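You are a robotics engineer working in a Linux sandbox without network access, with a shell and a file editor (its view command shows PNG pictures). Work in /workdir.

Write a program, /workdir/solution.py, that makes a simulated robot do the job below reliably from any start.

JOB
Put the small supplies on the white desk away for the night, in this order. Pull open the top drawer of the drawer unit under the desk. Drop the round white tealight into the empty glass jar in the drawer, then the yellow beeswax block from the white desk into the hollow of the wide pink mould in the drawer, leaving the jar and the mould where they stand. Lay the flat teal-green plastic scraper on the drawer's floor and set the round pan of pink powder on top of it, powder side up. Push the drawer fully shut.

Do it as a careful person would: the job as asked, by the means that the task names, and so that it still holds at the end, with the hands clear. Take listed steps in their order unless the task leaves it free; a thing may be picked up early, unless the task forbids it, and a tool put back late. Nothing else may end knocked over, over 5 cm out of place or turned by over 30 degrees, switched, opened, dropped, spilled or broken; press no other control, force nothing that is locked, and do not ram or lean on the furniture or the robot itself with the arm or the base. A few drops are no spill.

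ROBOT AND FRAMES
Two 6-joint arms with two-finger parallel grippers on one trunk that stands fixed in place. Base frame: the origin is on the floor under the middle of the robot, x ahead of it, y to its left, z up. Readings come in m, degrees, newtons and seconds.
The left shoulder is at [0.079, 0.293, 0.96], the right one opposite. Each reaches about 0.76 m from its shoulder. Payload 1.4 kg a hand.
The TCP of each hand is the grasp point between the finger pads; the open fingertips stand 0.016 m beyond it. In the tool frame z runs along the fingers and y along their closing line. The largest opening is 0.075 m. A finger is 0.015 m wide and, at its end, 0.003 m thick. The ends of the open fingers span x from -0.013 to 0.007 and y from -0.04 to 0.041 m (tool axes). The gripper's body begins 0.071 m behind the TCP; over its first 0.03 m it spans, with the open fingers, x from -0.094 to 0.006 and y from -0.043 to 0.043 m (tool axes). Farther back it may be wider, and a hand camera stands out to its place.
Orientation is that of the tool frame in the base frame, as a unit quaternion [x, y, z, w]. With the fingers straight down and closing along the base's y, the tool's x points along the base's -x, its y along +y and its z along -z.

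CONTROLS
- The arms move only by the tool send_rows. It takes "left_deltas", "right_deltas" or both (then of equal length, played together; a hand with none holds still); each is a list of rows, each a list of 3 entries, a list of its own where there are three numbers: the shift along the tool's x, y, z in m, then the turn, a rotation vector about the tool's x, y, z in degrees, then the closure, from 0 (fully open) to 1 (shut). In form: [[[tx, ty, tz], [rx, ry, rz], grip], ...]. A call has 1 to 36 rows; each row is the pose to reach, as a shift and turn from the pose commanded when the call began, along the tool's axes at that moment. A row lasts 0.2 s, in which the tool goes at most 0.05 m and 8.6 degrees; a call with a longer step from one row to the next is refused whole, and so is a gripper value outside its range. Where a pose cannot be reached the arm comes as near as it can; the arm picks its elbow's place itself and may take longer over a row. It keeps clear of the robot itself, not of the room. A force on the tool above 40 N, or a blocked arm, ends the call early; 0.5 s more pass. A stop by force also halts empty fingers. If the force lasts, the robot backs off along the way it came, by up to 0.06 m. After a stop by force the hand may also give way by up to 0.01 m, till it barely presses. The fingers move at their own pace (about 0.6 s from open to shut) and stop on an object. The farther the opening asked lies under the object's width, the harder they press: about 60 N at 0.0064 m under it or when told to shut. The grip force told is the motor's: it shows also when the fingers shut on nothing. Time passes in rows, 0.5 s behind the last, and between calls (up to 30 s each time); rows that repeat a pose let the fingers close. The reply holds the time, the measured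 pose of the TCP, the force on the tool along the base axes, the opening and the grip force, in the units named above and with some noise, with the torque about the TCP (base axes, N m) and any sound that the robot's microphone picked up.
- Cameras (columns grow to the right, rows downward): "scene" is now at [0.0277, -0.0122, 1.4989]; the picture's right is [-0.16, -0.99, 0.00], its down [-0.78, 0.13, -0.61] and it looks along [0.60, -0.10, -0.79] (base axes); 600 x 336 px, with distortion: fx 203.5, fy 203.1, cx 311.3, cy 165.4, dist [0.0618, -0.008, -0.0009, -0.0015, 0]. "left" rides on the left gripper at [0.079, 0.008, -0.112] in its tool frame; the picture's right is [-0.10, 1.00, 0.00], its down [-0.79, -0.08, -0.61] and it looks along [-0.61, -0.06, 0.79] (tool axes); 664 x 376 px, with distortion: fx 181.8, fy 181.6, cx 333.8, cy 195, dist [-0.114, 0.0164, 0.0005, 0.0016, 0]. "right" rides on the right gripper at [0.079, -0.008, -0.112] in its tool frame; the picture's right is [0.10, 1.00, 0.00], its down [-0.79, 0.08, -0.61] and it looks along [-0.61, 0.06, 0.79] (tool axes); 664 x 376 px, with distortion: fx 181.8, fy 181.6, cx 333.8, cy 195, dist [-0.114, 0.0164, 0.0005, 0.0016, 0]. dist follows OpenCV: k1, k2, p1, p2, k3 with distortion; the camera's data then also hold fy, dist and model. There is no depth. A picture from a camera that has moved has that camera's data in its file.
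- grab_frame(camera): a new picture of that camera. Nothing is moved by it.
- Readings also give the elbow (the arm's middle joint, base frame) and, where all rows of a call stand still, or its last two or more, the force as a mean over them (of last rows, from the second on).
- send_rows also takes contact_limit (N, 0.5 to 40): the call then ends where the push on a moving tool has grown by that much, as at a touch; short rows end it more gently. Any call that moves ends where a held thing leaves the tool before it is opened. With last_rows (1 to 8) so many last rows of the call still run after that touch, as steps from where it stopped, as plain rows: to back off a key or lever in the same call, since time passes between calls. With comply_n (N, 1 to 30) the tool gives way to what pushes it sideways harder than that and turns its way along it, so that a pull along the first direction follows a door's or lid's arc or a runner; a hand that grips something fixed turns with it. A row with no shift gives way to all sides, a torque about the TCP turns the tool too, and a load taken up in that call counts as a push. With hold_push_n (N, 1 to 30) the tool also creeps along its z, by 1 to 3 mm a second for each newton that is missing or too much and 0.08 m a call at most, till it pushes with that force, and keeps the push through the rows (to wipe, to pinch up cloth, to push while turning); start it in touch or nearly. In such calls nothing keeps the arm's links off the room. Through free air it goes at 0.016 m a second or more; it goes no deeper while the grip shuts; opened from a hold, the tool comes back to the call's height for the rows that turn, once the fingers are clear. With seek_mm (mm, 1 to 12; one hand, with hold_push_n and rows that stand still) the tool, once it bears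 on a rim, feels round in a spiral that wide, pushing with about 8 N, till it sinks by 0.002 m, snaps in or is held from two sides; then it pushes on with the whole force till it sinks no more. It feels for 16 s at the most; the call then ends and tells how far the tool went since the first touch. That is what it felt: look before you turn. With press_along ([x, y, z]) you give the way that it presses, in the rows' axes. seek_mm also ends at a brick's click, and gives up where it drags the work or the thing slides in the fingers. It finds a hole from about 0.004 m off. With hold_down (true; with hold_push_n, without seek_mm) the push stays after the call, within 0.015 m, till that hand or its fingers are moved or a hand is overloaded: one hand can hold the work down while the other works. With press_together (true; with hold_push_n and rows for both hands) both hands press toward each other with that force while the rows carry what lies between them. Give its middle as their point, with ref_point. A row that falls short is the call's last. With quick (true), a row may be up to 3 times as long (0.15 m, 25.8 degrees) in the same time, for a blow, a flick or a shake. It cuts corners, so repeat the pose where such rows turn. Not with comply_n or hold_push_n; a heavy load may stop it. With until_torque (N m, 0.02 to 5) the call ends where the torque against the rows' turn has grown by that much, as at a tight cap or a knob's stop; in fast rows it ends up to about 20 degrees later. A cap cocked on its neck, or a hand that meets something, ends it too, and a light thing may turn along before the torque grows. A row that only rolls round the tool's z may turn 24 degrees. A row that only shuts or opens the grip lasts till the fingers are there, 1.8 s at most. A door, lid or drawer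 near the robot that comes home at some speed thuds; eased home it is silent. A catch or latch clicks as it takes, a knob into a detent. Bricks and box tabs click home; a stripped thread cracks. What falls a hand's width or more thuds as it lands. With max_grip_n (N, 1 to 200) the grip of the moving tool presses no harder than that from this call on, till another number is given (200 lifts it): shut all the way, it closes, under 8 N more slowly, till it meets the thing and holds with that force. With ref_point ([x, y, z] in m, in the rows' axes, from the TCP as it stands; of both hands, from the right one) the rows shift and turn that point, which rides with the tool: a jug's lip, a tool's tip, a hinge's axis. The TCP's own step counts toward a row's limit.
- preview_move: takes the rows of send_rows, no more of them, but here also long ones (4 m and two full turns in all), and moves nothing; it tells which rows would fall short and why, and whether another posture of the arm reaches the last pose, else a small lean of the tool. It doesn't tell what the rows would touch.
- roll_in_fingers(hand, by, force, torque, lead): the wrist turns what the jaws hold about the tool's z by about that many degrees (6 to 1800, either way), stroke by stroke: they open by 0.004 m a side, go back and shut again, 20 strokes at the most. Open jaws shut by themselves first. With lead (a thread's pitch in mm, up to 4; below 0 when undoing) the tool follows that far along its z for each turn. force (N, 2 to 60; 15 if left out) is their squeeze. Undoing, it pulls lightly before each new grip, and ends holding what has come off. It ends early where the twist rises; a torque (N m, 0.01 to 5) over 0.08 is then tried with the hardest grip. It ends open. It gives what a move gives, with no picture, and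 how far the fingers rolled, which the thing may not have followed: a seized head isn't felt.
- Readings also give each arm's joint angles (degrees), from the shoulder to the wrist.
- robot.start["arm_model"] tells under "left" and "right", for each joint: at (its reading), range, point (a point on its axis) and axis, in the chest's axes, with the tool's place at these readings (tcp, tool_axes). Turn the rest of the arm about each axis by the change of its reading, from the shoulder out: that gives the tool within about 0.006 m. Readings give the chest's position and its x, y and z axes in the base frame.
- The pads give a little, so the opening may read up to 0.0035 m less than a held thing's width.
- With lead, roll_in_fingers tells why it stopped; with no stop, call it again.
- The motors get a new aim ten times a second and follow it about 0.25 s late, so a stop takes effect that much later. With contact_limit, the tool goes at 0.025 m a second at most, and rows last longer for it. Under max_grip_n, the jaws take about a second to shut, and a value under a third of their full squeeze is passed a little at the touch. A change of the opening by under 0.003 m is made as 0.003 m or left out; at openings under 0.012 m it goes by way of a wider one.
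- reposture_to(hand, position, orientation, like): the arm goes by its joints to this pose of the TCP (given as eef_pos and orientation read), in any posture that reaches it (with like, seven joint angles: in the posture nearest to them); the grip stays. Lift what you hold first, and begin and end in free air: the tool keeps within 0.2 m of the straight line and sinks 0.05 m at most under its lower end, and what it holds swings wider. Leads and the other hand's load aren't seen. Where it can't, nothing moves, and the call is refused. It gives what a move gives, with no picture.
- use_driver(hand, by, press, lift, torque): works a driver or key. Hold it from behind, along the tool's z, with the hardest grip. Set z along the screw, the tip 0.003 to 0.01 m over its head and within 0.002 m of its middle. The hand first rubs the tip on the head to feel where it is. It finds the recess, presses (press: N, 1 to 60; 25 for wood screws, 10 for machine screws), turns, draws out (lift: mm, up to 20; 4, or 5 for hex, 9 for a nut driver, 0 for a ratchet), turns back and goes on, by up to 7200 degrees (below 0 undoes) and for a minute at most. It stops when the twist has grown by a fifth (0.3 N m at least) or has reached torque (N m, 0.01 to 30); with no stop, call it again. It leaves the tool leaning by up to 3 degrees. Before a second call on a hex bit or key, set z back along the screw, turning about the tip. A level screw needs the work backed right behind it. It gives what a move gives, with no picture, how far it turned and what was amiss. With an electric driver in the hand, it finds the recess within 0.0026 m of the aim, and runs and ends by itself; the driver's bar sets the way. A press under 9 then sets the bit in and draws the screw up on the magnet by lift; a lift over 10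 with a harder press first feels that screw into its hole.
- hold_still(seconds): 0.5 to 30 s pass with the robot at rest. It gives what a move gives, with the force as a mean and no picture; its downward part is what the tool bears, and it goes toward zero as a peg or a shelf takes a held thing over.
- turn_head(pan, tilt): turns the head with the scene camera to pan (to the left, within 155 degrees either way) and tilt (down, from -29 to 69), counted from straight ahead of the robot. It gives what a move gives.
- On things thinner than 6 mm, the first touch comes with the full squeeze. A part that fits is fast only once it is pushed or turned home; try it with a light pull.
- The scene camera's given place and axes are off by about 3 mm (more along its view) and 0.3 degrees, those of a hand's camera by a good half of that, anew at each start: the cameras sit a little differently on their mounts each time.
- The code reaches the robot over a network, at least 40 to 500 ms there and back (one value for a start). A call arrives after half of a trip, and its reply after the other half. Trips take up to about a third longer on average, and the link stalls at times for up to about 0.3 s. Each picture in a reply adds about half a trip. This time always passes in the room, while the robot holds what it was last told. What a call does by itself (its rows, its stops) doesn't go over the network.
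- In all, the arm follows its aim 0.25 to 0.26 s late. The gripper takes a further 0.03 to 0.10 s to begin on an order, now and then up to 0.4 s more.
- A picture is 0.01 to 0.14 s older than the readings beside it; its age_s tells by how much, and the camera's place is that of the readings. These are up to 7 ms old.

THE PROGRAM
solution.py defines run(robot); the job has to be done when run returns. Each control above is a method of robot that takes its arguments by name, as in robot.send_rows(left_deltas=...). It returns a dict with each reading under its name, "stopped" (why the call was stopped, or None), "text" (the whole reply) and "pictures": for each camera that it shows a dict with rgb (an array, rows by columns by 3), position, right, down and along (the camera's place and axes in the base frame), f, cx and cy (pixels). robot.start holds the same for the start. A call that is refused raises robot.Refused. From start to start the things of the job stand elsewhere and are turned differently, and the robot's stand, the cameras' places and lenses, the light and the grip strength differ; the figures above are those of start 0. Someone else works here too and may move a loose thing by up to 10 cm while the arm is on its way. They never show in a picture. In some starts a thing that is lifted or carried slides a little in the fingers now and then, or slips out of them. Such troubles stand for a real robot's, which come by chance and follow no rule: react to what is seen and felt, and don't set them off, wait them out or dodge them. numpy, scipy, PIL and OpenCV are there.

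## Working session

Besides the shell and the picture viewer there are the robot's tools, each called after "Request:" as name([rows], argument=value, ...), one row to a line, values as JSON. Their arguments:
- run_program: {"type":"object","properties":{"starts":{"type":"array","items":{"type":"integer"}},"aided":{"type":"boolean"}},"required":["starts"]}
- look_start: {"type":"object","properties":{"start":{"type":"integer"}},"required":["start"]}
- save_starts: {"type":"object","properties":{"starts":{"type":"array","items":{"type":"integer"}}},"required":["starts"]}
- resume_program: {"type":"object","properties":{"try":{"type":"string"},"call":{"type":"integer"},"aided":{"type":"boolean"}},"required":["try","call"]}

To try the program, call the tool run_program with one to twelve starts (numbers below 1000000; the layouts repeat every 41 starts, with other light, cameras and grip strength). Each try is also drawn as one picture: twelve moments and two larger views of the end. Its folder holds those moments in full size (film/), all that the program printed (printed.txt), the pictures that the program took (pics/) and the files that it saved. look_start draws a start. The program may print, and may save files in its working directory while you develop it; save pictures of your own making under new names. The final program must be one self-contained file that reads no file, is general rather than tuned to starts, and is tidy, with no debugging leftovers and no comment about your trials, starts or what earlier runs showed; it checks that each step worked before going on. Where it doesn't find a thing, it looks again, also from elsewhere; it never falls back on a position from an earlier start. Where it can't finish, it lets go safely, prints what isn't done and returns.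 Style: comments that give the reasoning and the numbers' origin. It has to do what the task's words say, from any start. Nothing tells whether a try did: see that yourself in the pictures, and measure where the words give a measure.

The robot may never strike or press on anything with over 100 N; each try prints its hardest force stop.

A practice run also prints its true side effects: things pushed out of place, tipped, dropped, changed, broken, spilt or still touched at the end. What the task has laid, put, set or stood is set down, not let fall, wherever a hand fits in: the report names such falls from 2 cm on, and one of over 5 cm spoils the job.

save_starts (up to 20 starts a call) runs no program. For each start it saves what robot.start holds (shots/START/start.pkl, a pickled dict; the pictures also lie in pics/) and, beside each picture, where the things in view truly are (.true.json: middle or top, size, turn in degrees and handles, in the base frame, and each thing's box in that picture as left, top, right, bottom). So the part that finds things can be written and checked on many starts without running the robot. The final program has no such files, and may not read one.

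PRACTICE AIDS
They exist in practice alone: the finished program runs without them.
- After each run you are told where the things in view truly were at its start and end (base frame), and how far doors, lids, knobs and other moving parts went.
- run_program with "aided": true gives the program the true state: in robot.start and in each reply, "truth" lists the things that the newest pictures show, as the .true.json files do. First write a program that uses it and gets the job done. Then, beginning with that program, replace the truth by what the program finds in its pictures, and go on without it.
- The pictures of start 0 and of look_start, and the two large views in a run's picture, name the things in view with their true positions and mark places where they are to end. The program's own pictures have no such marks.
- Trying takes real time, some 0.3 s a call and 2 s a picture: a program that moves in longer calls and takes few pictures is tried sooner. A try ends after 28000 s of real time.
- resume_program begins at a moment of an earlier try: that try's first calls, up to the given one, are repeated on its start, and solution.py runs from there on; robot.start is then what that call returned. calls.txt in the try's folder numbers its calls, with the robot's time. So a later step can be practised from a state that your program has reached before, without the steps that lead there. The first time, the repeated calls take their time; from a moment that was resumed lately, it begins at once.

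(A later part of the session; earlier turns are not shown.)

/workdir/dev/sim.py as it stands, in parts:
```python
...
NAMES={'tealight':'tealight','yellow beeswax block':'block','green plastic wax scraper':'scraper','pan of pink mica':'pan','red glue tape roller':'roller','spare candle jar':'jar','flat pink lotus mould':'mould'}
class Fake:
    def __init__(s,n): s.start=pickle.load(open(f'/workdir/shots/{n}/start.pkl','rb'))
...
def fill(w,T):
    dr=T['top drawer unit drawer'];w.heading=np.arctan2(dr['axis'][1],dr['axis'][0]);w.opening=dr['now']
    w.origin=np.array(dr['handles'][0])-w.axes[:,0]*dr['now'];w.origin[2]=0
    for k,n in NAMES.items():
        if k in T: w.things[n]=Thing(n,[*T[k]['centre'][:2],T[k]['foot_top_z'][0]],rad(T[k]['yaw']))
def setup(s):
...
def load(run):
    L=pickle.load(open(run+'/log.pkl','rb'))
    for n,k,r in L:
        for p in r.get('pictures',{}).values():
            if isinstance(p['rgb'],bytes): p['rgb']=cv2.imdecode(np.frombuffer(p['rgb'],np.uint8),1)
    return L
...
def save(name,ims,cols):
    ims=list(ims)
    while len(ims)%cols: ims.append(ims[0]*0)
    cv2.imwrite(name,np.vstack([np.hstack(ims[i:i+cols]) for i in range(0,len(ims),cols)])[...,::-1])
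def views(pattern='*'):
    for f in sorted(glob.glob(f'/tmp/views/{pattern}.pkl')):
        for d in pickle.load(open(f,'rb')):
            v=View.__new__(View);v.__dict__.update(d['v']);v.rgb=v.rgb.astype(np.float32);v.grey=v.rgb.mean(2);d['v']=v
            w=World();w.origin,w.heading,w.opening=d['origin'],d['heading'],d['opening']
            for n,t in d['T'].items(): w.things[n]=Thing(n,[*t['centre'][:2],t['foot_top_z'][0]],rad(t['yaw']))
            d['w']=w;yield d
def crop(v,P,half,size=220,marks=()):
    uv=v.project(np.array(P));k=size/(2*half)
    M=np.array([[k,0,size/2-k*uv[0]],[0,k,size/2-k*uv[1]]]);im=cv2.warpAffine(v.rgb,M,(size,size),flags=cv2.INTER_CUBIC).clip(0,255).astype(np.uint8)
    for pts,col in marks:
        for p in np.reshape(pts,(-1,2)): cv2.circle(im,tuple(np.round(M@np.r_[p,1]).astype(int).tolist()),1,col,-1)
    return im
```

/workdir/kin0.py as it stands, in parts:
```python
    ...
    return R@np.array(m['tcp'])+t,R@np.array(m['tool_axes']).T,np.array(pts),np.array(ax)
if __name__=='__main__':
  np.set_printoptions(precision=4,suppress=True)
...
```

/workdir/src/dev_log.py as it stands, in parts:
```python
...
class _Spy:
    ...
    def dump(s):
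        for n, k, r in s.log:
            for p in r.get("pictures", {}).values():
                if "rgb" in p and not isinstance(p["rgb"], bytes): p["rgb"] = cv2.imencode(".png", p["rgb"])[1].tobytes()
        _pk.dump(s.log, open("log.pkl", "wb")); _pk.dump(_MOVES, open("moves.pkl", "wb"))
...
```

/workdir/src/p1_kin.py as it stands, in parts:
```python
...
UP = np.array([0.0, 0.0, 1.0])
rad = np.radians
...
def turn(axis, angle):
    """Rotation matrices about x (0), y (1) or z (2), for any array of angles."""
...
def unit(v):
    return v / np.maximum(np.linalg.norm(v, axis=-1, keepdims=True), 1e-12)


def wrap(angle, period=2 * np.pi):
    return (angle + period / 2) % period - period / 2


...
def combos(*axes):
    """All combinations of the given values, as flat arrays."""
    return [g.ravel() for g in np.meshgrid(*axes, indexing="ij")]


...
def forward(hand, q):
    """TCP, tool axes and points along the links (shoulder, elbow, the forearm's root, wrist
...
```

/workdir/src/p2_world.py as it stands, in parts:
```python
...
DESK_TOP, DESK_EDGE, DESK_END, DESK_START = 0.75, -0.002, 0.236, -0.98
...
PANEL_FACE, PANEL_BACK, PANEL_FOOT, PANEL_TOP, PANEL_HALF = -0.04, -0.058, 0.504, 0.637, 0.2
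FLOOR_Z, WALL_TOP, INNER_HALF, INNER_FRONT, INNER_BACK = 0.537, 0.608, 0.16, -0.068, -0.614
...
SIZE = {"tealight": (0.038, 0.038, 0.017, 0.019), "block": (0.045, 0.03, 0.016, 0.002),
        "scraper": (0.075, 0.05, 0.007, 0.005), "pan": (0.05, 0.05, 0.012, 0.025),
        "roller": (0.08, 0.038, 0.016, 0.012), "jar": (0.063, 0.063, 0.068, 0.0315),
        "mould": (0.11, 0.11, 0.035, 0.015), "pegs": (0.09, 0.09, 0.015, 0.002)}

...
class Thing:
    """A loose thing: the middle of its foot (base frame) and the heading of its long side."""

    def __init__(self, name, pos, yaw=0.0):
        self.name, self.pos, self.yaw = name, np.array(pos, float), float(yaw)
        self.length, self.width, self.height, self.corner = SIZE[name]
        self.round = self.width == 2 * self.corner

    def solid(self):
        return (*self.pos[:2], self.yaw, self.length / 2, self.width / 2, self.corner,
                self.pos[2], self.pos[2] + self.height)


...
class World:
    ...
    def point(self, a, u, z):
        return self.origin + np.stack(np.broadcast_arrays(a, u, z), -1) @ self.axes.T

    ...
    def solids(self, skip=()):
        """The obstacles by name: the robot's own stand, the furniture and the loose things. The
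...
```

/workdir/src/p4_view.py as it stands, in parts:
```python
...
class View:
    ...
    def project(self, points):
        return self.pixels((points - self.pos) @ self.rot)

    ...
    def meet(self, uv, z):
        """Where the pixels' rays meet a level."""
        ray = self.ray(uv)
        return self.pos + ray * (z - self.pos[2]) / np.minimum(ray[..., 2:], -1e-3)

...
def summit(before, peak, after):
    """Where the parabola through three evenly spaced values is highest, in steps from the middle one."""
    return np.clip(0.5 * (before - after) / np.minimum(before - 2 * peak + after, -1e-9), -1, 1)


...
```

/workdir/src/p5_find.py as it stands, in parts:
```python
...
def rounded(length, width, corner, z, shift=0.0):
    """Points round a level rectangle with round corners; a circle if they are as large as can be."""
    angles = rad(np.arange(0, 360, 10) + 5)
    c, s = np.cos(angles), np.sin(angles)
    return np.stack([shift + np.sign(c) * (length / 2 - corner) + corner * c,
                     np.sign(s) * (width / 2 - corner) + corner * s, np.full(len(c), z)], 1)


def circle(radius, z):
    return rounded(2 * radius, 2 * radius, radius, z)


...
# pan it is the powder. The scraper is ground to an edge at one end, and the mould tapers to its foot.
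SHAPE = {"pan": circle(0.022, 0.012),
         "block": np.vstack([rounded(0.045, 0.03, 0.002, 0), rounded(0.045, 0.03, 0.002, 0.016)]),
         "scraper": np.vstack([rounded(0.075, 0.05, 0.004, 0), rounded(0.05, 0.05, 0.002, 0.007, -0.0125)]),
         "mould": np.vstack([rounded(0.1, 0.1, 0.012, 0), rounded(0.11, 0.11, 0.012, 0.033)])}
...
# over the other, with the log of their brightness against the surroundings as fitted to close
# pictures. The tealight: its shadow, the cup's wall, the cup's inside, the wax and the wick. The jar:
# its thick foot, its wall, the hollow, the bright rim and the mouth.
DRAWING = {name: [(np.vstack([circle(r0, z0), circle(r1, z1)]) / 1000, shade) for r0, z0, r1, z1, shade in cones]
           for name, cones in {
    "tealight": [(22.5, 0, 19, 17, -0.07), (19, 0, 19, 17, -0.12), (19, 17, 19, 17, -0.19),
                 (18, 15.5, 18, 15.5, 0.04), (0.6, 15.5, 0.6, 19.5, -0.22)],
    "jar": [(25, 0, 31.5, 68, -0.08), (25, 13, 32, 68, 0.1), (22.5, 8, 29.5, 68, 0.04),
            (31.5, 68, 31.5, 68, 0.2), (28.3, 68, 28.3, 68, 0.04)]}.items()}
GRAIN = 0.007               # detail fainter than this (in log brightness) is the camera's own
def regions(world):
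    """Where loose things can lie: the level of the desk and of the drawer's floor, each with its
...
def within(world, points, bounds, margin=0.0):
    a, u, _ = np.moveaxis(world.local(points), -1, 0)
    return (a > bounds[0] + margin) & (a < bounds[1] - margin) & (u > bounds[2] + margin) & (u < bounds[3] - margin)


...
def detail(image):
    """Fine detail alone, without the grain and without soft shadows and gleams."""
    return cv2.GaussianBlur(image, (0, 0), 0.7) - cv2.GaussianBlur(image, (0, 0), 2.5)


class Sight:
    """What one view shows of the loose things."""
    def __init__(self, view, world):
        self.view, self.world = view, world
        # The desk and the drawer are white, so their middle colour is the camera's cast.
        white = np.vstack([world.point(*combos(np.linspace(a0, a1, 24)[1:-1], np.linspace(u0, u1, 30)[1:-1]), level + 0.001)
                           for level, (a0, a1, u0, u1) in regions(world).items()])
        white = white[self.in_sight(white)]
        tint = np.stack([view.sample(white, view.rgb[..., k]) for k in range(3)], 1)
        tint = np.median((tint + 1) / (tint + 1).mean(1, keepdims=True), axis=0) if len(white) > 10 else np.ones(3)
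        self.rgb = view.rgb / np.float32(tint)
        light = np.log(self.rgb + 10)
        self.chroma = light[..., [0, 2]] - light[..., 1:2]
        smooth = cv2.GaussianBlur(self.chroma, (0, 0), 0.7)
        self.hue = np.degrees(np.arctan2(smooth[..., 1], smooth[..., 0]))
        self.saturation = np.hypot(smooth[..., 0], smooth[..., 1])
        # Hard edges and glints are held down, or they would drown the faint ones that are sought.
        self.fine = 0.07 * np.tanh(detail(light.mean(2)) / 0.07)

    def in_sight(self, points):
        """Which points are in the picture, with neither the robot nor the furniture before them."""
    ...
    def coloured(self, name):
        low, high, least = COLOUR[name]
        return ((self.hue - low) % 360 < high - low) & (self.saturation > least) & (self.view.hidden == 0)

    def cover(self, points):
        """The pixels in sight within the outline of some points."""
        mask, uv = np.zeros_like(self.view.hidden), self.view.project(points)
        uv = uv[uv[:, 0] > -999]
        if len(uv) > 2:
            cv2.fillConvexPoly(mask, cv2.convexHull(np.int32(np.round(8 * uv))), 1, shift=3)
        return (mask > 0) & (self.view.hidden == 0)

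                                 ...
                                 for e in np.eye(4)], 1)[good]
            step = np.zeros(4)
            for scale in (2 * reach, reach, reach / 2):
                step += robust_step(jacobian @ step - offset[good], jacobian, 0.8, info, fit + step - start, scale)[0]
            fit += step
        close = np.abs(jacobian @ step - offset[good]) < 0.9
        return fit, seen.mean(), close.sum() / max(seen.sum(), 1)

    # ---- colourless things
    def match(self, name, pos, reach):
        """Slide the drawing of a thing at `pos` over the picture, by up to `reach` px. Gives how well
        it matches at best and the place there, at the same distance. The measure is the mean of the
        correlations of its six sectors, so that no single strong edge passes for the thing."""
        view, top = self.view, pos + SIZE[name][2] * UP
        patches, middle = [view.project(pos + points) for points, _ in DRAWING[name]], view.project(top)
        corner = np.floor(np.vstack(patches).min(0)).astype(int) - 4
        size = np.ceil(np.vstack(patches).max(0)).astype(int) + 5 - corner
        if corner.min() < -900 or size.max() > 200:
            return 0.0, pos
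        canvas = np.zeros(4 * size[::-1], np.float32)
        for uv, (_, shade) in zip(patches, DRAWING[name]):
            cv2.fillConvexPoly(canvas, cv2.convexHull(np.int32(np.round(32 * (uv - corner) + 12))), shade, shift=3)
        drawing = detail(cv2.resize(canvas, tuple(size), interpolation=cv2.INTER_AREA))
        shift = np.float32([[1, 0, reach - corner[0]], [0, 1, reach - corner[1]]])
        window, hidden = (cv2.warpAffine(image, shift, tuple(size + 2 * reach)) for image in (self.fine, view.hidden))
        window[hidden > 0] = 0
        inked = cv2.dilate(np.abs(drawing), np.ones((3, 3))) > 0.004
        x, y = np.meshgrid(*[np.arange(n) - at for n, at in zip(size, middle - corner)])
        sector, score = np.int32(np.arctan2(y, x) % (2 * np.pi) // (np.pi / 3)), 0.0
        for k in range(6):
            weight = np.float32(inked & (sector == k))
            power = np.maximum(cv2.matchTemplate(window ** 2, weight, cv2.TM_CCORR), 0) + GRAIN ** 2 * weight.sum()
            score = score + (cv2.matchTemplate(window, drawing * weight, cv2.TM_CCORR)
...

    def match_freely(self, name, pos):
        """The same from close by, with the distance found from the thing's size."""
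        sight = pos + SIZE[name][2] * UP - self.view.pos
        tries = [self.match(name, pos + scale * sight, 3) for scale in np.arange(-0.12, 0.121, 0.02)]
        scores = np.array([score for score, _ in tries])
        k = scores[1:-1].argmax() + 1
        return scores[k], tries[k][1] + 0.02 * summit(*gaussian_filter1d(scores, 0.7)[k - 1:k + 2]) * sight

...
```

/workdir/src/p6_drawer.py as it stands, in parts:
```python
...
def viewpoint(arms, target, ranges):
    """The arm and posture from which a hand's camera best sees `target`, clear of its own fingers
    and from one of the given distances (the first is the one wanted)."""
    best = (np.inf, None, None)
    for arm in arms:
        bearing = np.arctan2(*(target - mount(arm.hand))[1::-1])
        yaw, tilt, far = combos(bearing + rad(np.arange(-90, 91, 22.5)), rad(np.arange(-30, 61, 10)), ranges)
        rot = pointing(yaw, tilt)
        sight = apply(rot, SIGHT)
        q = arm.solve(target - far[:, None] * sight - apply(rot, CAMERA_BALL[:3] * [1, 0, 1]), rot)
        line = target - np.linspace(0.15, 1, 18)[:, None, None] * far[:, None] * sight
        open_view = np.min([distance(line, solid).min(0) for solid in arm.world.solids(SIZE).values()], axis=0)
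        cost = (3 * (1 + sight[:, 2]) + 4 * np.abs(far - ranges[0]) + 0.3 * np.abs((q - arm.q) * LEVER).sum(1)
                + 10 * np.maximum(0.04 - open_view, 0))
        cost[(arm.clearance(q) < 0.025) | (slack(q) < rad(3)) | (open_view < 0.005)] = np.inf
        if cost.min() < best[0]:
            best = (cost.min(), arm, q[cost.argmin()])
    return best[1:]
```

View /tmp/a.png

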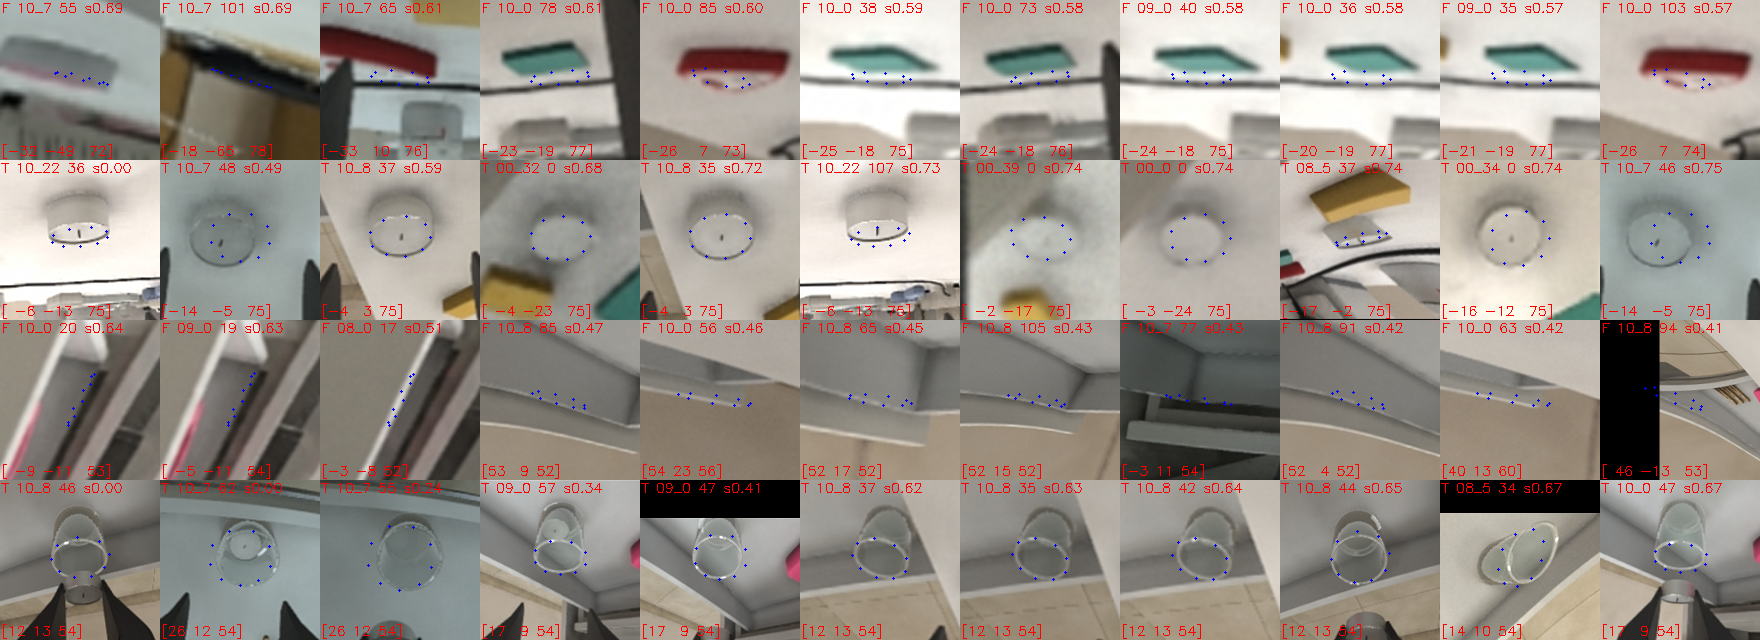

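```bash
cd /workdir; python3 - <<'E'
exec(open('/workdir/dev/sim.py').read())
ims=[]
for d in views('010_start7'):
    if d['i'] in (39,55,57,62) and d['cam']!='scene':
        v=d['v'];t=d['w'].things['jar'];P=t.pos+.05*UP;ims.append(crop(v,P,48,400))
        g=np.log(v.grey+10);e=np.abs(cv2.GaussianBlur(g,(0,0),.5)-cv2.GaussianBlur(g,(0,0),1.3));e=cv2.GaussianBlur(np.minimum(e,.03),(0,0),.8);v.rgb=np.dstack([e*9000]*3);ims.append(crop(v,P,48,400))
save('/tmp/a.png',ims[::2]+ims[1::2],4)
E
```

```text
(no output)
```

View /tmp/a.png

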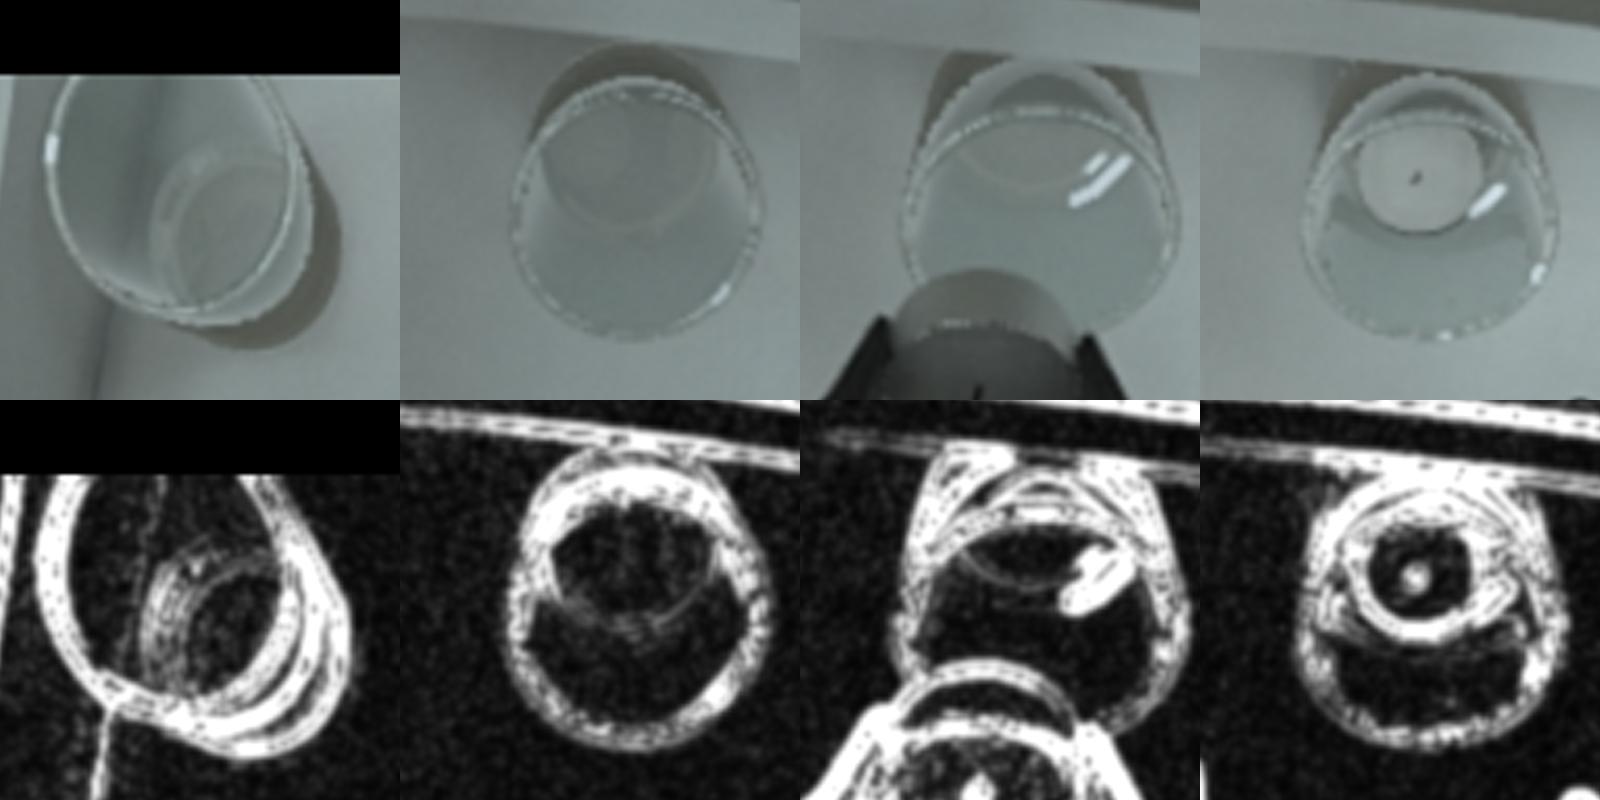

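```bash
cd /workdir; cat > /tmp/t16.py <<'E'
exec(open('/workdir/dev/sim.py').read())
n='jar';DS=[]
def prep(S,k,sg,cap):
    g=np.log(S.view.grey+10);e=np.minimum(np.abs(g-cv2.GaussianBlur(g,(0,0),sg)),cap);S.fine=.07*np.tanh(detail(g+k*e)/.07)
for d in views('0[01][089]*' if len(sys.argv)<2 else sys.argv[1]):
    v,w=d['v'],d['w'];t=w.things.get(n)
    if t is None or d['cam']=='scene' or abs(t.pos[2]-FLOOR_Z)>.002 or np.linalg.norm(t.pos-v.pos)>.47 or w.opening<.5 or v.pos[2]<t.pos[2]+t.height+.07: continue
    S=Sight(v,w)
    if S.in_sight(t.pos+t.height*UP+circle(t.width/2,0)).mean()<.7: continue
    prep(S,3,.8,.03)
    sc,p=max([S.match_freely(n,S.match(n,t.pos+dz*UP,20)[1]) for dz in(-.01,0,.01)],key=lambda x:x[0]);del S.rgb,S.chroma,S.hue
    print(d['run'],d['i'],round(sc,2),np.round(1000*(p-t.pos)),end='; ');DS.append((S,p))
def draw(x):
    c=lambda r,z:circle(r/1000,z/1000)
    return [(np.vstack([c(x[0],0),c(31.5,68)]),x[1]/100),(np.vstack([c(x[2],x[3]),c(x[4],68)]),x[5]/100),(np.vstack([c(x[6],x[7]),c(x[8],68)]),x[9]/100),(c(31.5,68),.2),(c(x[10],68),x[11]/100)]
x,st=[25,-8,25,13,32,10,22.5,8,29.5,4,28.3,4,3,.8,3],[1,2,1,1.5,.7,2,1,1.5,.7,2,.4,2,1,.15,.7]
x,st=np.array(x,float),np.array(st,float);last=None
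def f(x):
    global last
    if last!=tuple(x[12:]):
        for S,p in DS: prep(S,x[12],x[13],x[14]/100)
    last=tuple(x[12:]);DRAWING[n]=draw(x);return np.array([S.match(n,p,2)[0] for S,p in DS])
g=lambda x:-np.mean(np.exp(-4*f(x)))
best=g(x);print(best)
for rnd in range(8):
    for k in range(len(x)):
        for s in (1,-1):
            y=x.copy();y[k]+=s*st[k];b=g(y)
            if b>best: best,x=b,y;break
    f(x);DS=[(S,S.match_freely(n,p)[1]) for S,p in DS];best=g(x)
    if rnd==5: st/=2
print(n,best,x,f(x).round(2))
E
time python3 /tmp/t16.py
```

```text
008_start0 24 0.74 [2. 0. 0.]; 008_start0 26 0.42 [ 7. -4. -7.]; 008_start5 34 0.68 [2. 7. 6.]; 009_start0 26 0.38 [ 4. -4. -9.]; 009_start0 47 0.71 [ 7. -4. -7.]; 009_start0 52 0.66 [ 4. -1. -5.]; 009_start0 57 0.69 [ 5. -2. -7.]; 010_start0 27 0.4 [ 3. -5. -8.]; 010_start0 45 0.68 [ 7. -3. -7.]; 010_start0 47 0.65 [ 3. -1. -6.]; 010_start0 52 0.69 [ 5. -1. -6.]; 010_start22 96 0.7 [ 2. -0. -7.]; 010_start7 39 0.47 [-2. -0. -2.]; 010_start7 55 0.28 [1. 6. 4.]; 010_start7 57 0.23 [-0.  9. -5.]; 010_start7 62 0.28 [4. 7. 0.]; 010_start8 35 0.63 [ 3. -1. -6.]; 010_start8 37 0.61 [ 2. -1. -5.]; 010_start8 42 0.62 [ 3.  2. -4.]; 010_start8 44 0.68 [ 3. -3. -2.]; 010_start8 46 0.6 [ 2. -2. -1.]; 010_start8 51 0.71 [ 4. -1. -2.]; Traceback (most recent call last):
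  File "/tmp/t16.py", line 24, in <module>
    best=g(x);print(best)
  File "/tmp/t16.py", line 23, in <lambda>
    g=lambda x:-np.mean(np.exp(-4*f(x)))
                                  ~^^^
  File "/tmp/t16.py", line 22, in f
    last=tuple(x[12:]);DRAWING[n]=draw(x);return np.array([S.match(n,p,2)[0] for S,p in DS])
                                                           ~~~~~~~^^^^^^^
  File "<string>", line 890, in match
cv2.error: OpenCV(4.12.0) /io/opencv/modules/imgproc/src/templmatch.cpp:1168: error: (-215:Assertion failed) (depth == CV_8U || depth == CV_32F) && type == _templ.type() && _img.dims() <= 2 in function 'matchTemplate'


real	0m10.568s
user	0m10.416s
sys	0m0.318s
```

```bash
cd /workdir; sed -i 's/S.fine=.07\*np.tanh(detail(g+k\*e)\/.07)/S.fine=np.float32(.07*np.tanh(detail(g+k*e)\/.07))/; s/^    print(d\[.run.\].*end=.; .);DS/    DS/' /tmp/t16.py; time python3 /tmp/t16.py
```

```text
-0.12942782
jar -0.10203636 [25.5   -1.    25.    15.25  33.4   14.    19.5   12.5   31.6    2.    27.1    4.     9.     0.725  3.35 ] [0.76 0.43 0.69 0.45 0.71 0.64 0.7  0.46 0.72 0.64 0.69 0.69 0.55 0.46 0.33 0.46 0.62 0.61 0.61 0.65 0.62 0.71]
real	1m5.817s
user	1m5.661s
sys	0m0.276s
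```

```bash
cd /workdir; python3 - <<'E'
s=open('/workdir/src/p5_find.py').read()
s=s.replace('''    "jar": [(25, 0, 31.5, 68, -0.08), (25, 13, 32, 68, 0.1), (22.5, 8, 29.5, 68, 0.04),
            (31.5, 68, 31.5, 68, 0.2), (28.3, 68, 28.3, 68, 0.04)]}.items()}''','''    "jar": [(25.5, 0, 31.5, 68, -0.03), (25, 15, 33, 68, 0.13), (20, 12, 31, 68, 0.03),
            (31.5, 68, 31.5, 68, 0.2), (27.6, 68, 27.6, 68, 0.04)]}.items()}''')
s=s.replace('''        self.fine = 0.07 * np.tanh(detail(light.mean(2)) / 0.07)
''','''        # From straight above, the jar's rim is less bright than speckled, so speckle counts as brightness.
        grey = light.mean(2)
        speckle = np.minimum(np.abs(grey - cv2.GaussianBlur(grey, (0, 0), 0.7)), 0.03)
        self.fine = {name: 0.07 * np.tanh(detail(image) / 0.07)
                     for name, image in (("tealight", grey), ("jar", grey + 8 * speckle))}
''').replace("for image in (self.fine, view.hidden))","for image in (self.fine[name], view.hidden))")
s=s.replace('''"block": np.vstack([rounded(0.045, 0.03, 0.002, 0), rounded(0.045, 0.03, 0.002, 0.016)])''','''"block": np.vstack([rounded(0.0435, 0.0285, 0.001, 0), rounded(0.0435, 0.0285, 0.001, 0.0155)])''')
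s=s.replace('circle(0.022, 0.012),','circle(0.0217, 0.012),').replace('rounded(0.075, 0.05, 0.004, 0), rounded(0.05, 0.05, 0.002, 0.007, -0.0125)','rounded(0.0735, 0.0485, 0.004, 0), rounded(0.049, 0.0485, 0.003, 0.0065, -0.012)')
s=s[:s.index('    def match_freely')]+'''    def match_freely(self, name, pos, reach=3):
        """The same, with the distance found from the thing's size."""
        def tries(scales, reach):
            sight = pos + SIZE[name][2] * UP - self.view.pos
            return [self.match(name, pos + scale * sight, reach) for scale in scales], sight

        pos = max(tries([-0.06, 0, 0.06], reach)[0], key=lambda one: one[0])[1]
        fine, sight = tries(np.arange(-0.08, 0.081, 0.02), 3)
        scores = np.array([score for score, _ in fine])
        k = scores[1:-1].argmax() + 1
        return scores[k], fine[k][1] + 0.02 * summit(*gaussian_filter1d(scores, 0.7)[k - 1:k + 2]) * sight

    def scale(self, points):
        """Pixels to a metre at some points, the way in which the lens stretches them most."""
        return np.max([np.linalg.norm(self.view.project(points + 0.01 * axis) - self.view.project(points), axis=-1)
                       for axis in np.eye(3)], axis=0) / 0.01

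    def follow_drawn(self, name, pos, reach):
        """The colourless thing within `reach` (m) of where it should be: its foot and heading, or None."""
        top = pos + SIZE[name][2] * UP
        if not self.in_sight(top[None])[0] or self.scale(top) > 3000:
            return None
        score, pos = self.match_freely(name, pos, int(reach * self.scale(top)) + 3)
        self.score = score
        return np.r_[pos, 0] if score > KNOWN_MATCH[name] else None

    def search_drawn(self, name, level):
        """The same anywhere on a level. At a flat angle any straight edge looks like a rim, so such
        places are left to other views."""
        view, rise, bounds = self.view, SIZE[name][2] * UP, regions(self.world)[level]
        seeds = self.world.point(*combos(np.arange(*bounds[:2], 0.035) + 0.02, np.arange(*bounds[2:], 0.035) + 0.02), level)
        scales = self.scale(seeds + rise)
        usable = self.in_sight(seeds + rise) & (unit(view.pos - seeds - rise)[:, 2] > 0.4) & (scales > 170) & (scales < 3000)
        tries = [self.match(name, seed, int(0.022 * scale) + 2) for seed, scale in zip(seeds[usable], scales[usable])]
        found = []
        for _, pos in sorted(tries, key=lambda one: -one[0])[:6]:
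            pos = view.meet(view.project(pos + rise), level + rise[2]) - rise
            tint = self.saturation[self.cover(pos + rise + circle(0.022, 0))]
            if within(self.world, pos, bounds, 0.005) and len(tint) and np.median(tint) < 0.13:
                found.append(self.match_freely(name, pos))
        score, pos = max(found, key=lambda one: one[0], default=(0, None))
        self.score = score
        return np.r_[pos, 0] if score > NEW_MATCH[name] else None

    # ---- any thing
    def find(self, name, level, known=None):
        """The thing that rests on `level`, looked for first where it is `known` to be. Gives a Thing
        and how much higher the camera truly is than was thought, or None."""
        follow, search = (self.follow_drawn, self.search_drawn) if name in DRAWING else (None, self.search_coloured)
        if name in DRAWING:
            fit = self.follow_drawn(name, known.pos, 0.025) if known else None
            fit = self.search_drawn(name, level) if fit is None and level in regions(self.world) else fit
        else:
            fit = self.search_coloured(name, level, known)
        if fit is None:
            return None
        # The thing's size and its level each tell how far off it is. The size is good to 1.5 % and
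        # 0.3 px; the camera's height is known to 10 mm.
        top = fit[:3] + SIZE[name][2] * UP
        sight = top - self.view.pos
        by_size = 0.015 ** 2 + (0.3 / (SIZE[name][1] * self.scale(top))) ** 2
        pos = fit[:3] + sight * (level - fit[2]) * sight[2] * by_size / (by_size * sight[2] ** 2 + 0.01 ** 2)
        return Thing(name, [*pos[:2], level], fit[3]), level - pos[2]

    def bystander(self, name, level):
        """The rectangle round a coloured thing that is only to be kept clear of, if all of it is in sight."""
        mask = self.coloured(name)
        for thing in self.world.things.values():
            if thing.name not in BYSTANDERS:
                mask &= ~self.cover(thing.corners(0.008))
        rows, cols = np.nonzero(mask)
        points = self.view.meet(np.stack([cols, rows], 1).astype(float), level + 0.008)
        points = points[within(self.world, points, regions(self.world)[level], 0.004) & self.in_sight(points)]
        if len(points) < 12:
            return None
        points = points[np.linalg.norm(points - np.median(points, axis=0), axis=1) < 0.075]
        if len(points) < 12:
            return None
        middle, sides, angle = cv2.minAreaRect(np.float32(points[:, :2]))
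        thing = Thing(name, [*middle, level], rad(angle), (*sides, 0.016, 0.002))
        whole = self.in_sight(thing.corners(0.01)[4:]).all()
        return thing if whole and 0.05 < max(sides) < 0.15 and min(sides) > 0.015 else None


'''
s=s.replace("        follow, search = (self.follow_drawn, self.search_drawn) if name in DRAWING else (None, self.search_coloured)\n","")
s=s.replace('''    # ---- colourless things
''','''    def search_coloured(self, name, level, known):
        """Of the patches of a thing's colour, the one that its shape fits best: foot and heading, or None."""
        view, mask, middle = self.view, self.coloured(name), SHAPE[name].mean(0) * UP
        bounds = regions(self.world).get(DESK_TOP if level > PANEL_TOP else FLOOR_Z)
        count, labels, stats, centres = cv2.connectedComponentsWithStats(np.uint8(mask))
        best = (0.55, None)

        def overlap(x, patch):
            shown = self.cover(SHAPE[name] @ turn(2, x[3]).T + x[:3])
            return (shown & mask).sum() / max((shown | patch).sum(), 1)

        for k in np.argsort(-stats[1:, 4])[:12] + 1:
            patch, pos = labels == k, view.meet(centres[k], level + middle[2]) - middle
            if not (bounds and within(self.world, pos, bounds, -0.01) and self.in_sight(pos[None] + middle + 0.01 * UP)[0]):
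                continue
            if not 0.25 < stats[k, 4] / max(self.cover(SHAPE[name] + pos).sum(), 1) < 2.5 or stats[k, 4] < 8:
                continue
            starts = [np.r_[pos, yaw] for yaw in rad(np.arange(0, 1 if name == "pan" else 180, 15))]
            starts += [np.r_[known.pos, known.yaw]] if known else []
            start = max(starts, key=lambda x: overlap(x, patch))
            for half_turn in (0, np.pi) if name == "scraper" else (0,):
                fit, seen, match = self.fit(name, start + [0, 0, 0, half_turn], [0.03, 0.03, 0.012, 0.3])
                fit, seen, match = self.fit(name, fit, [0.05, 0.05, 0.03, 0.3], (4, 3, 2))
                quality = 0.5 * (overlap(fit, patch) + match)
                if seen > 0.55 and match > 0.4 and abs(fit[2] - level) < 0.05 and quality > best[0]:
                    best = (quality, fit)
        self.score = best[0]
        return best[1]

    # ---- colourless things
''')
s=s.replace('''GRAIN = ''','''# The least match for a thing that is expected at a place, and for one that might be anywhere. In plain
# view the tealight scores 0.6 to 0.9 and the jar 0.3 to 0.75; other things up to 0.55 and 0.4.
KNOWN_MATCH, NEW_MATCH = {"tealight": 0.45, "jar": 0.28}, {"tealight": 0.6, "jar": 0.45}
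GRAIN = ''')
open('/workdir/src/p5_find.py','w').write(s)
s=open('/workdir/src/p2_world.py').read()
s=s.replace('''        "roller": (0.08, 0.038, 0.016, 0.012), "jar": (0.063, 0.063, 0.068, 0.0315),
        "mould": (0.11, 0.11, 0.035, 0.015), "pegs": (0.09, 0.09, 0.015, 0.002)}''','''        "jar": (0.063, 0.063, 0.068, 0.0315), "mould": (0.11, 0.11, 0.035, 0.015)}
BYSTANDERS = {"roller": DESK_TOP, "pegs": FLOOR_Z}      # a red tape roller and wooden pegs, and what they lie on''')
s=s.replace('''    def __init__(self, name, pos, yaw=0.0):''','''    def __init__(self, name, pos, yaw=0.0, size=None):''').replace("self.corner = SIZE[name]","self.corner = size or SIZE[name]")
s=s.replace('''    def solid(self):''','''    def corners(self, margin=0.0):
        """Of its box, widened by a margin; the upper four last."""
        z, x, y = combos([0, self.height], np.array([-1, 1]) * (self.length / 2 + margin),
                         np.array([-1, 1]) * (self.width / 2 + margin))
        return self.pos + np.stack([x, y, z], 1) @ turn(2, self.yaw).T

    def solid(self):''')
open('/workdir/src/p2_world.py','w').write(s)
s=open('/workdir/src/p6_drawer.py').read()
s=s.replace("arm.world.solids(SIZE).values()","arm.world.solids([*SIZE, *BYSTANDERS]).values()")
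open('/workdir/src/p6_drawer.py','w').write(s)
s=open('/workdir/dev/sim.py').read()
s=s.replace("rad(T[k]['yaw']))","rad(T[k]['yaw']),SZ.get(n))").replace("rad(t['yaw']))","rad(t['yaw']),SZ.get(n))").replace("class Fake","SZ={'roller':(.08,.038,.016,.012),'pegs':(.09,.09,.015,.002)}\nclass Fake")
open('/workdir/dev/sim.py','w').write(s)
E
cat > /tmp/t13.py <<'E'
exec(open('/workdir/dev/sim.py').read())
def job(f):
  out=[]
  for d in views(f):
    v,w=d['v'],d['w']
    if v.pos[2]<.62: continue
    S=Sight(v,w)
    for n,level in (('tealight',DESK_TOP),('jar',FLOOR_Z),('block',DESK_TOP),('scraper',DESK_TOP),('pan',DESK_TOP),('mould',FLOOR_Z),('roller',DESK_TOP),('pegs',FLOOR_Z)):
        if level not in regions(w) or v.pos[2]<level+.05: continue
        t=w.things.get(n);t0=time.time();S.score=0
        if n=='pegs' and d['pegs']: t=Thing(n,np.r_[np.mean(d['pegs'],0)[:2],FLOOR_Z],0,SZ[n])
        c=S.bystander(n,level) if n in BYSTANDERS else (S.find(n,level) or [None])[0];r=el=vis=0;err=9
        if t is not None:
            P=t.pos+t.height*UP;r=np.linalg.norm(P-v.pos);el=np.degrees(np.arcsin((v.pos[2]-P[2])/r));vis=S.in_sight(P+circle(t.width/2,0)).mean()*(abs(t.pos[2]-level)<.004)
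            if c: err=np.linalg.norm((c.pos-t.pos)[:2])
        out.append(dict(n=n,run=d['run'],i=d['i'],cam=d['cam'],r=r,el=el,vis=vis,c=c and c.pos,err=err,s=S.score,dt=time.time()-t0,t=t and t.pos,dyaw=np.degrees(abs(wrap(c.yaw-t.yaw,np.pi/(1+(n=='mould'))))) if c and t else 0))
  return out
if __name__=='__main__':
  import multiprocessing as mp,os
  with mp.Pool(2) as p: R=sum(p.map(job,[os.path.basename(f)[:-4] for f in glob.glob('/tmp/views/%s.pkl'%(sys.argv[1] if len(sys.argv)>1 else '*'))]),[])
  pickle.dump(R,open('/tmp/r13.pkl','wb'));tag=lambda x:f"{x['run'][1:3]}_{x['run'][9:]}/{x['i']}{x['cam'][0]}"
  for n in [*SIZE,*BYSTANDERS]:
    X=[x for x in R if x['n']==n];print(n,'time %.2f'%np.mean([x['dt'] for x in X]))
    for name,sel in (('near',lambda x:x['r']<.3),('far',lambda x:x['r']>=.3 and x['r']<.55 and x['cam']!='scene'),('head',lambda x:x['cam']=='scene')):
        Y=[x for x in X if x['vis']>.95 and sel(x) and x['el']>24];G=[x for x in Y if x['err']<.04]
        if Y: print('  ',name,len(G),'/',len(Y),'err',np.percentile([1000*x['err'] for x in G] or [0],[50,90]).round(),'yaw',np.percentile([x['dyaw'] for x in G] or [0],[50,95]).round() if n in('block','scraper','mould') else '','miss',[(tag(x),round(float(x['s']),2)) for x in Y if x['err']>=.04][:6])
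    print('   FALSE',[(tag(x),round(float(x['s']),2),round(float(x['err']),2)) for x in X if x['c'] is not None and .04<=x['err']<9][:8],'untold',sum(x['c'] is not None and x['err']==9 for x in X))
E
time OMP_NUM_THREADS=1 python3 /tmp/t13.py
```

```text
tealight time 0.60
   near 10 / 11 err [ 8. 13.] yaw  miss [('10_7/48r', 0.5)]
   far 35 / 35 err [ 6. 21.] yaw  miss []
   head 43 / 43 err [ 7. 11.] yaw  miss []
   FALSE [('00_20/0l', 0.86, 0.04)] untold 0
block time 0.02
   near 35 / 35 err [ 3. 10.] yaw [0. 1.] miss []
   far 19 / 22 err [10. 24.] yaw [1. 2.] miss [('00_16/0l', 0.55), ('00_32/0l', 0.55), ('00_30/0l', 0.55)]
   head 32 / 49 err [ 6. 13.] yaw [1. 2.] miss [('09_0/4s', 0.55), ('09_0/6s', 0.55), ('09_0/24s', 0.55), ('10_0/4s', 0.55), ('10_0/6s', 0.55), ('10_0/25s', 0.55)]
   FALSE [('10_0/67l', 0.86, 0.07), ('10_0/103l', 0.56, 0.05), ('10_0/193l', 0.56, 0.05), ('08_0/26r', 0.86, 0.04)] untold 0
scraper time 0.02
   near 21 / 22 err [11. 16.] yaw [0. 1.] miss [('10_7/147r', 0.55)]
   far 21 / 22 err [ 6. 20.] yaw [1. 2.] miss [('00_11/0r', 0.84)]
   head 33 / 37 err [ 8. 16.] yaw [1. 5.] miss [('08_5/4s', 0.55), ('08_5/32s', 0.55), ('10_7/150s', 0.55), ('10_7/178s', 0.55)]
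   FALSE [('09_0/40r', 0.82, 0.06), ('10_0/38r', 0.77, 0.04), ('10_0/43r', 0.65, 0.05), ('10_0/73l', 0.8, 0.06), ('10_0/85l', 0.89, 0.04), ('10_0/87l', 0.71, 0.07), ('10_0/103l', 0.76, 0.09), ('00_11/0r', 0.84, 0.04)] untold 0
pan time 0.01
   near 20 / 20 err [ 3. 12.] yaw  miss []
   far 40 / 40 err [ 6. 13.] yaw  miss []
   head 42 / 42 err [ 8. 12.] yaw  miss []
   FALSE [('10_7/67r', 0.59, 0.1), ('10_7/141r', 0.76, 0.06)] untold 0
jar time 0.46
   near 9 / 11 err [4. 7.] yaw  miss [('10_7/55r', 0.42), ('10_7/62r', 0.39)]
   far 10 / 10 err [4. 5.] yaw  miss []
   head 3 / 9 err [11. 13.] yaw  miss [('09_0/24s', 0.39), ('10_0/25s', 0.43), ('10_8/26s', 0.39), ('10_8/114s', 0.42), ('08_0/22s', 0.44), ('10_7/150s', 0.38)]
   FALSE [] untold 0
mould time 0.01
   near 11 / 12 err [4. 5.] yaw [0. 1.] miss [('10_8/85l', 0.55)]
   far 10 / 10 err [4. 7.] yaw [1. 1.] miss []
   head 8 / 8 err [10. 12.] yaw [0. 1.] miss []
   FALSE [] untold 0
roller time 0.01
   near 6 / 11 err [ 8. 27.] yaw  miss [('10_8/54l', 0.0), ('10_8/56l', 0.0), ('10_8/61l', 0.0), ('10_8/74l', 0.0), ('10_8/81l', 0.0)]
   far 15 / 19 err [11. 15.] yaw  miss [('10_0/123l', 0.0), ('10_0/153l', 0.0), ('00_20/0r', 0.0), ('00_28/0r', 0.0)]
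   head 16 / 20 err [12. 16.] yaw  miss [('00_15/0s', 0.0), ('00_28/0s', 0.0), ('00_13/0s', 0.0), ('10_7/178s', 0.0)]
   FALSE [('10_0/56l', 0.0, 0.05), ('10_0/58l', 0.0, 0.08), ('00_14/0l', 0.0, 0.09)] untold 22
pegs time 0.03
   near 0 / 1 err [0. 0.] yaw  miss [('08_5/34r', 0.0)]
   far 2 / 5 err [3. 4.] yaw  miss [('10_22/130l', 0.0), ('08_0/24r', 0.0), ('10_7/39r', 0.0)]
   head 1 / 1 err [5. 5.] yaw  miss []
   FALSE [] untold 2
real	2m32.846s
user	4m27.695s
sys	0m0.579s
```

```bash
cd /workdir; grep -n -B7 -A3 "left the tool\|no longer\|slip" runs/010_start7/trace.txt | cut -c1-260 | head -30; grep -h "^grip\|^held" runs/010_*/trace.txt | cut -c1-60 | head -30
```

```text
112-  #93 188.9 r n=7 [0.4255, -0.6406, 0.7719] F[4.1, -3.7, 4.4] w=0.0752 g=0.0  
113-touch True [0.0013 0.0004 0.005 ]
114-  #94 190.1 r n=3 [0.4227, -0.6396, 0.773] F[-4.5, 4.7, 0.7] w=0.0752 g=0.0  
115-  #95 193.3 r n=7 [0.4244, -0.6405, 0.7744] F[-3.3, 2.6, 0.7] w=0.0492 g=18.7  
116-grip 0.0492 0.05 [0.0002 0.0005 0.0075]
117-  #96 195.0 r n=6 [0.4243, -0.6387, 0.8163] F[5.0, -5.4, -2.5] w=0.0492 g=19.6  
118-  #97 grab_frame {'camera': 'right'} 
119:  #98 196.7 r n=36 [0.4243, -0.6399, 0.8194] F[6.2, -5.1, 0.1] w=0.0212 g=0.1 stopped in row 1 (right hand): the held thing left the tool; the commanded pose is now the measured one ['stopped in row 1 (right hand): the held thing left the tool; the command
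120-  #99 grab_frame {'camera': 'right'} 
121-  #100 202.9 r n=36 [0.4346, -0.476, 0.7687] F[-1.6, 0.7, 2.1] w=0.0 g=23.6 stopped in row 28 (right hand): the arm was blocked (hand on something outside); the commanded pose is now the measured one ['stops so far: 1', 'stopped in row 28 (right hand): the
122-  #101 grab_frame {'camera': 'right'} 
held 0.0117 [0.0002 0.0021 0.5645] [-0.0015  0.0003  0.5687]
grip 0.037 0.038 [ 0.0007 -0.0015 -0.0045]
grip 0.0295 0.03 [-0.0002  0.0014  0.0058]
grip 0.0291 0.03 [ 0.0017 -0.003   0.0105]
grip 0.0294 0.03 [ 0.0017 -0.0012  0.0056]
grip 0.0294 0.03 [-0.0004  0.0003  0.0035]
grip 0.0294 0.03 [-0.0014  0.0007  0.0028]
grip 0.0294 0.03 [0.0014 0.     0.0042]
held 0.0118 [-0.0004 -0.0008  0.5659] [-0.0017  0.      0.56
grip 0.0198 0.038 [-0.0018  0.0049 -0.0089]
grip 0.0 0.038 [ 0.0011  0.0024 -0.0017]
held 0.012 [-0.0048 -0.0011  0.5713] [-0.0013 -0.0013  0.569
held 0.012 [0.237  0.0163 0.5812] [0.2418 0.0193 0.5694]
grip 0.0368 0.038 [-0.0024  0.001   0.0019]
grip 0.0296 0.03 [ 0.0021 -0.0019  0.009 ]
grip 0.0492 0.05 [0.0002 0.0005 0.0075]
grip 0.0 0.05 [0.0055 0.0011 0.0411]
grip 0.0 0.05 [ 0.0103 -0.0029  0.0524]
grip 0.048 0.05 [0.0077 0.0062 0.0266]
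held 0.0112 [ 0.532  -0.0035  0.5714] [ 0.5333 -0.0003  0.56
held 0.0116 [ 0.299  -0.0142  0.5751] [ 0.2781 -0.0013  0.56
held 0.0114 [-0.0007 -0.0387  0.5689] [-0.0013 -0.039   0.56
grip 0.0371 0.038 [-0.0035 -0.0027 -0.0016]
grip 0.0295 0.03 [0.0001 0.0009 0.0002]
grip 0.0495 0.05 [-0.0004 -0.0011  0.    ]
grip 0.0486 0.05 [ 0.001   0.0009 -0.0002]
held 0.0114 [ 0.5313 -0.037   0.5699] [ 0.5324 -0.039   0.56
```

```bash
cd /workdir; python3 - <<'E'
exec(open('/workdir/dev/sim.py').read())
X=[];Y=[]
for run in ['010_start0','010_start8','010_start22']:
    L=pickle.load(open(f'runs/{run}/log.pkl','rb'))
    for m in pickle.load(open(f'runs/{run}/moves.pkl','rb')):
        if not m['ok']: continue
        r=L[m['n']-1][2];h=m['hand'];p,R,_=forward(h,m['q']);J=[]
        for e in np.eye(6):
            p1,R1,_=forward(h,m['q']+1e-5*e);J.append(np.r_[p1-p,Rotation.from_matrix(R1@R.T).as_rotvec()]/1e-5)
        Y.append(np.array(J)@np.r_[r[h+'_force'],r[h+'_moment']]);X.append(m['c']-m['q'])
X=np.array(X);Y=np.array(Y)
for j in range(6): print(j,np.polyfit(X[:,j],Y[:,j],1).round(2),np.corrcoef(X[:,j],Y[:,j])[0,1].round(2))
E
```

```text
0 [-40.59   0.03] -0.39
1 [-40.56  -0.06] -0.51
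2 [-39.38  -0.11] -0.37
3 [1.05 0.06] 0.01
4 [-1.53  0.01] -0.06
5 [-7.51  0.01] -0.22
```

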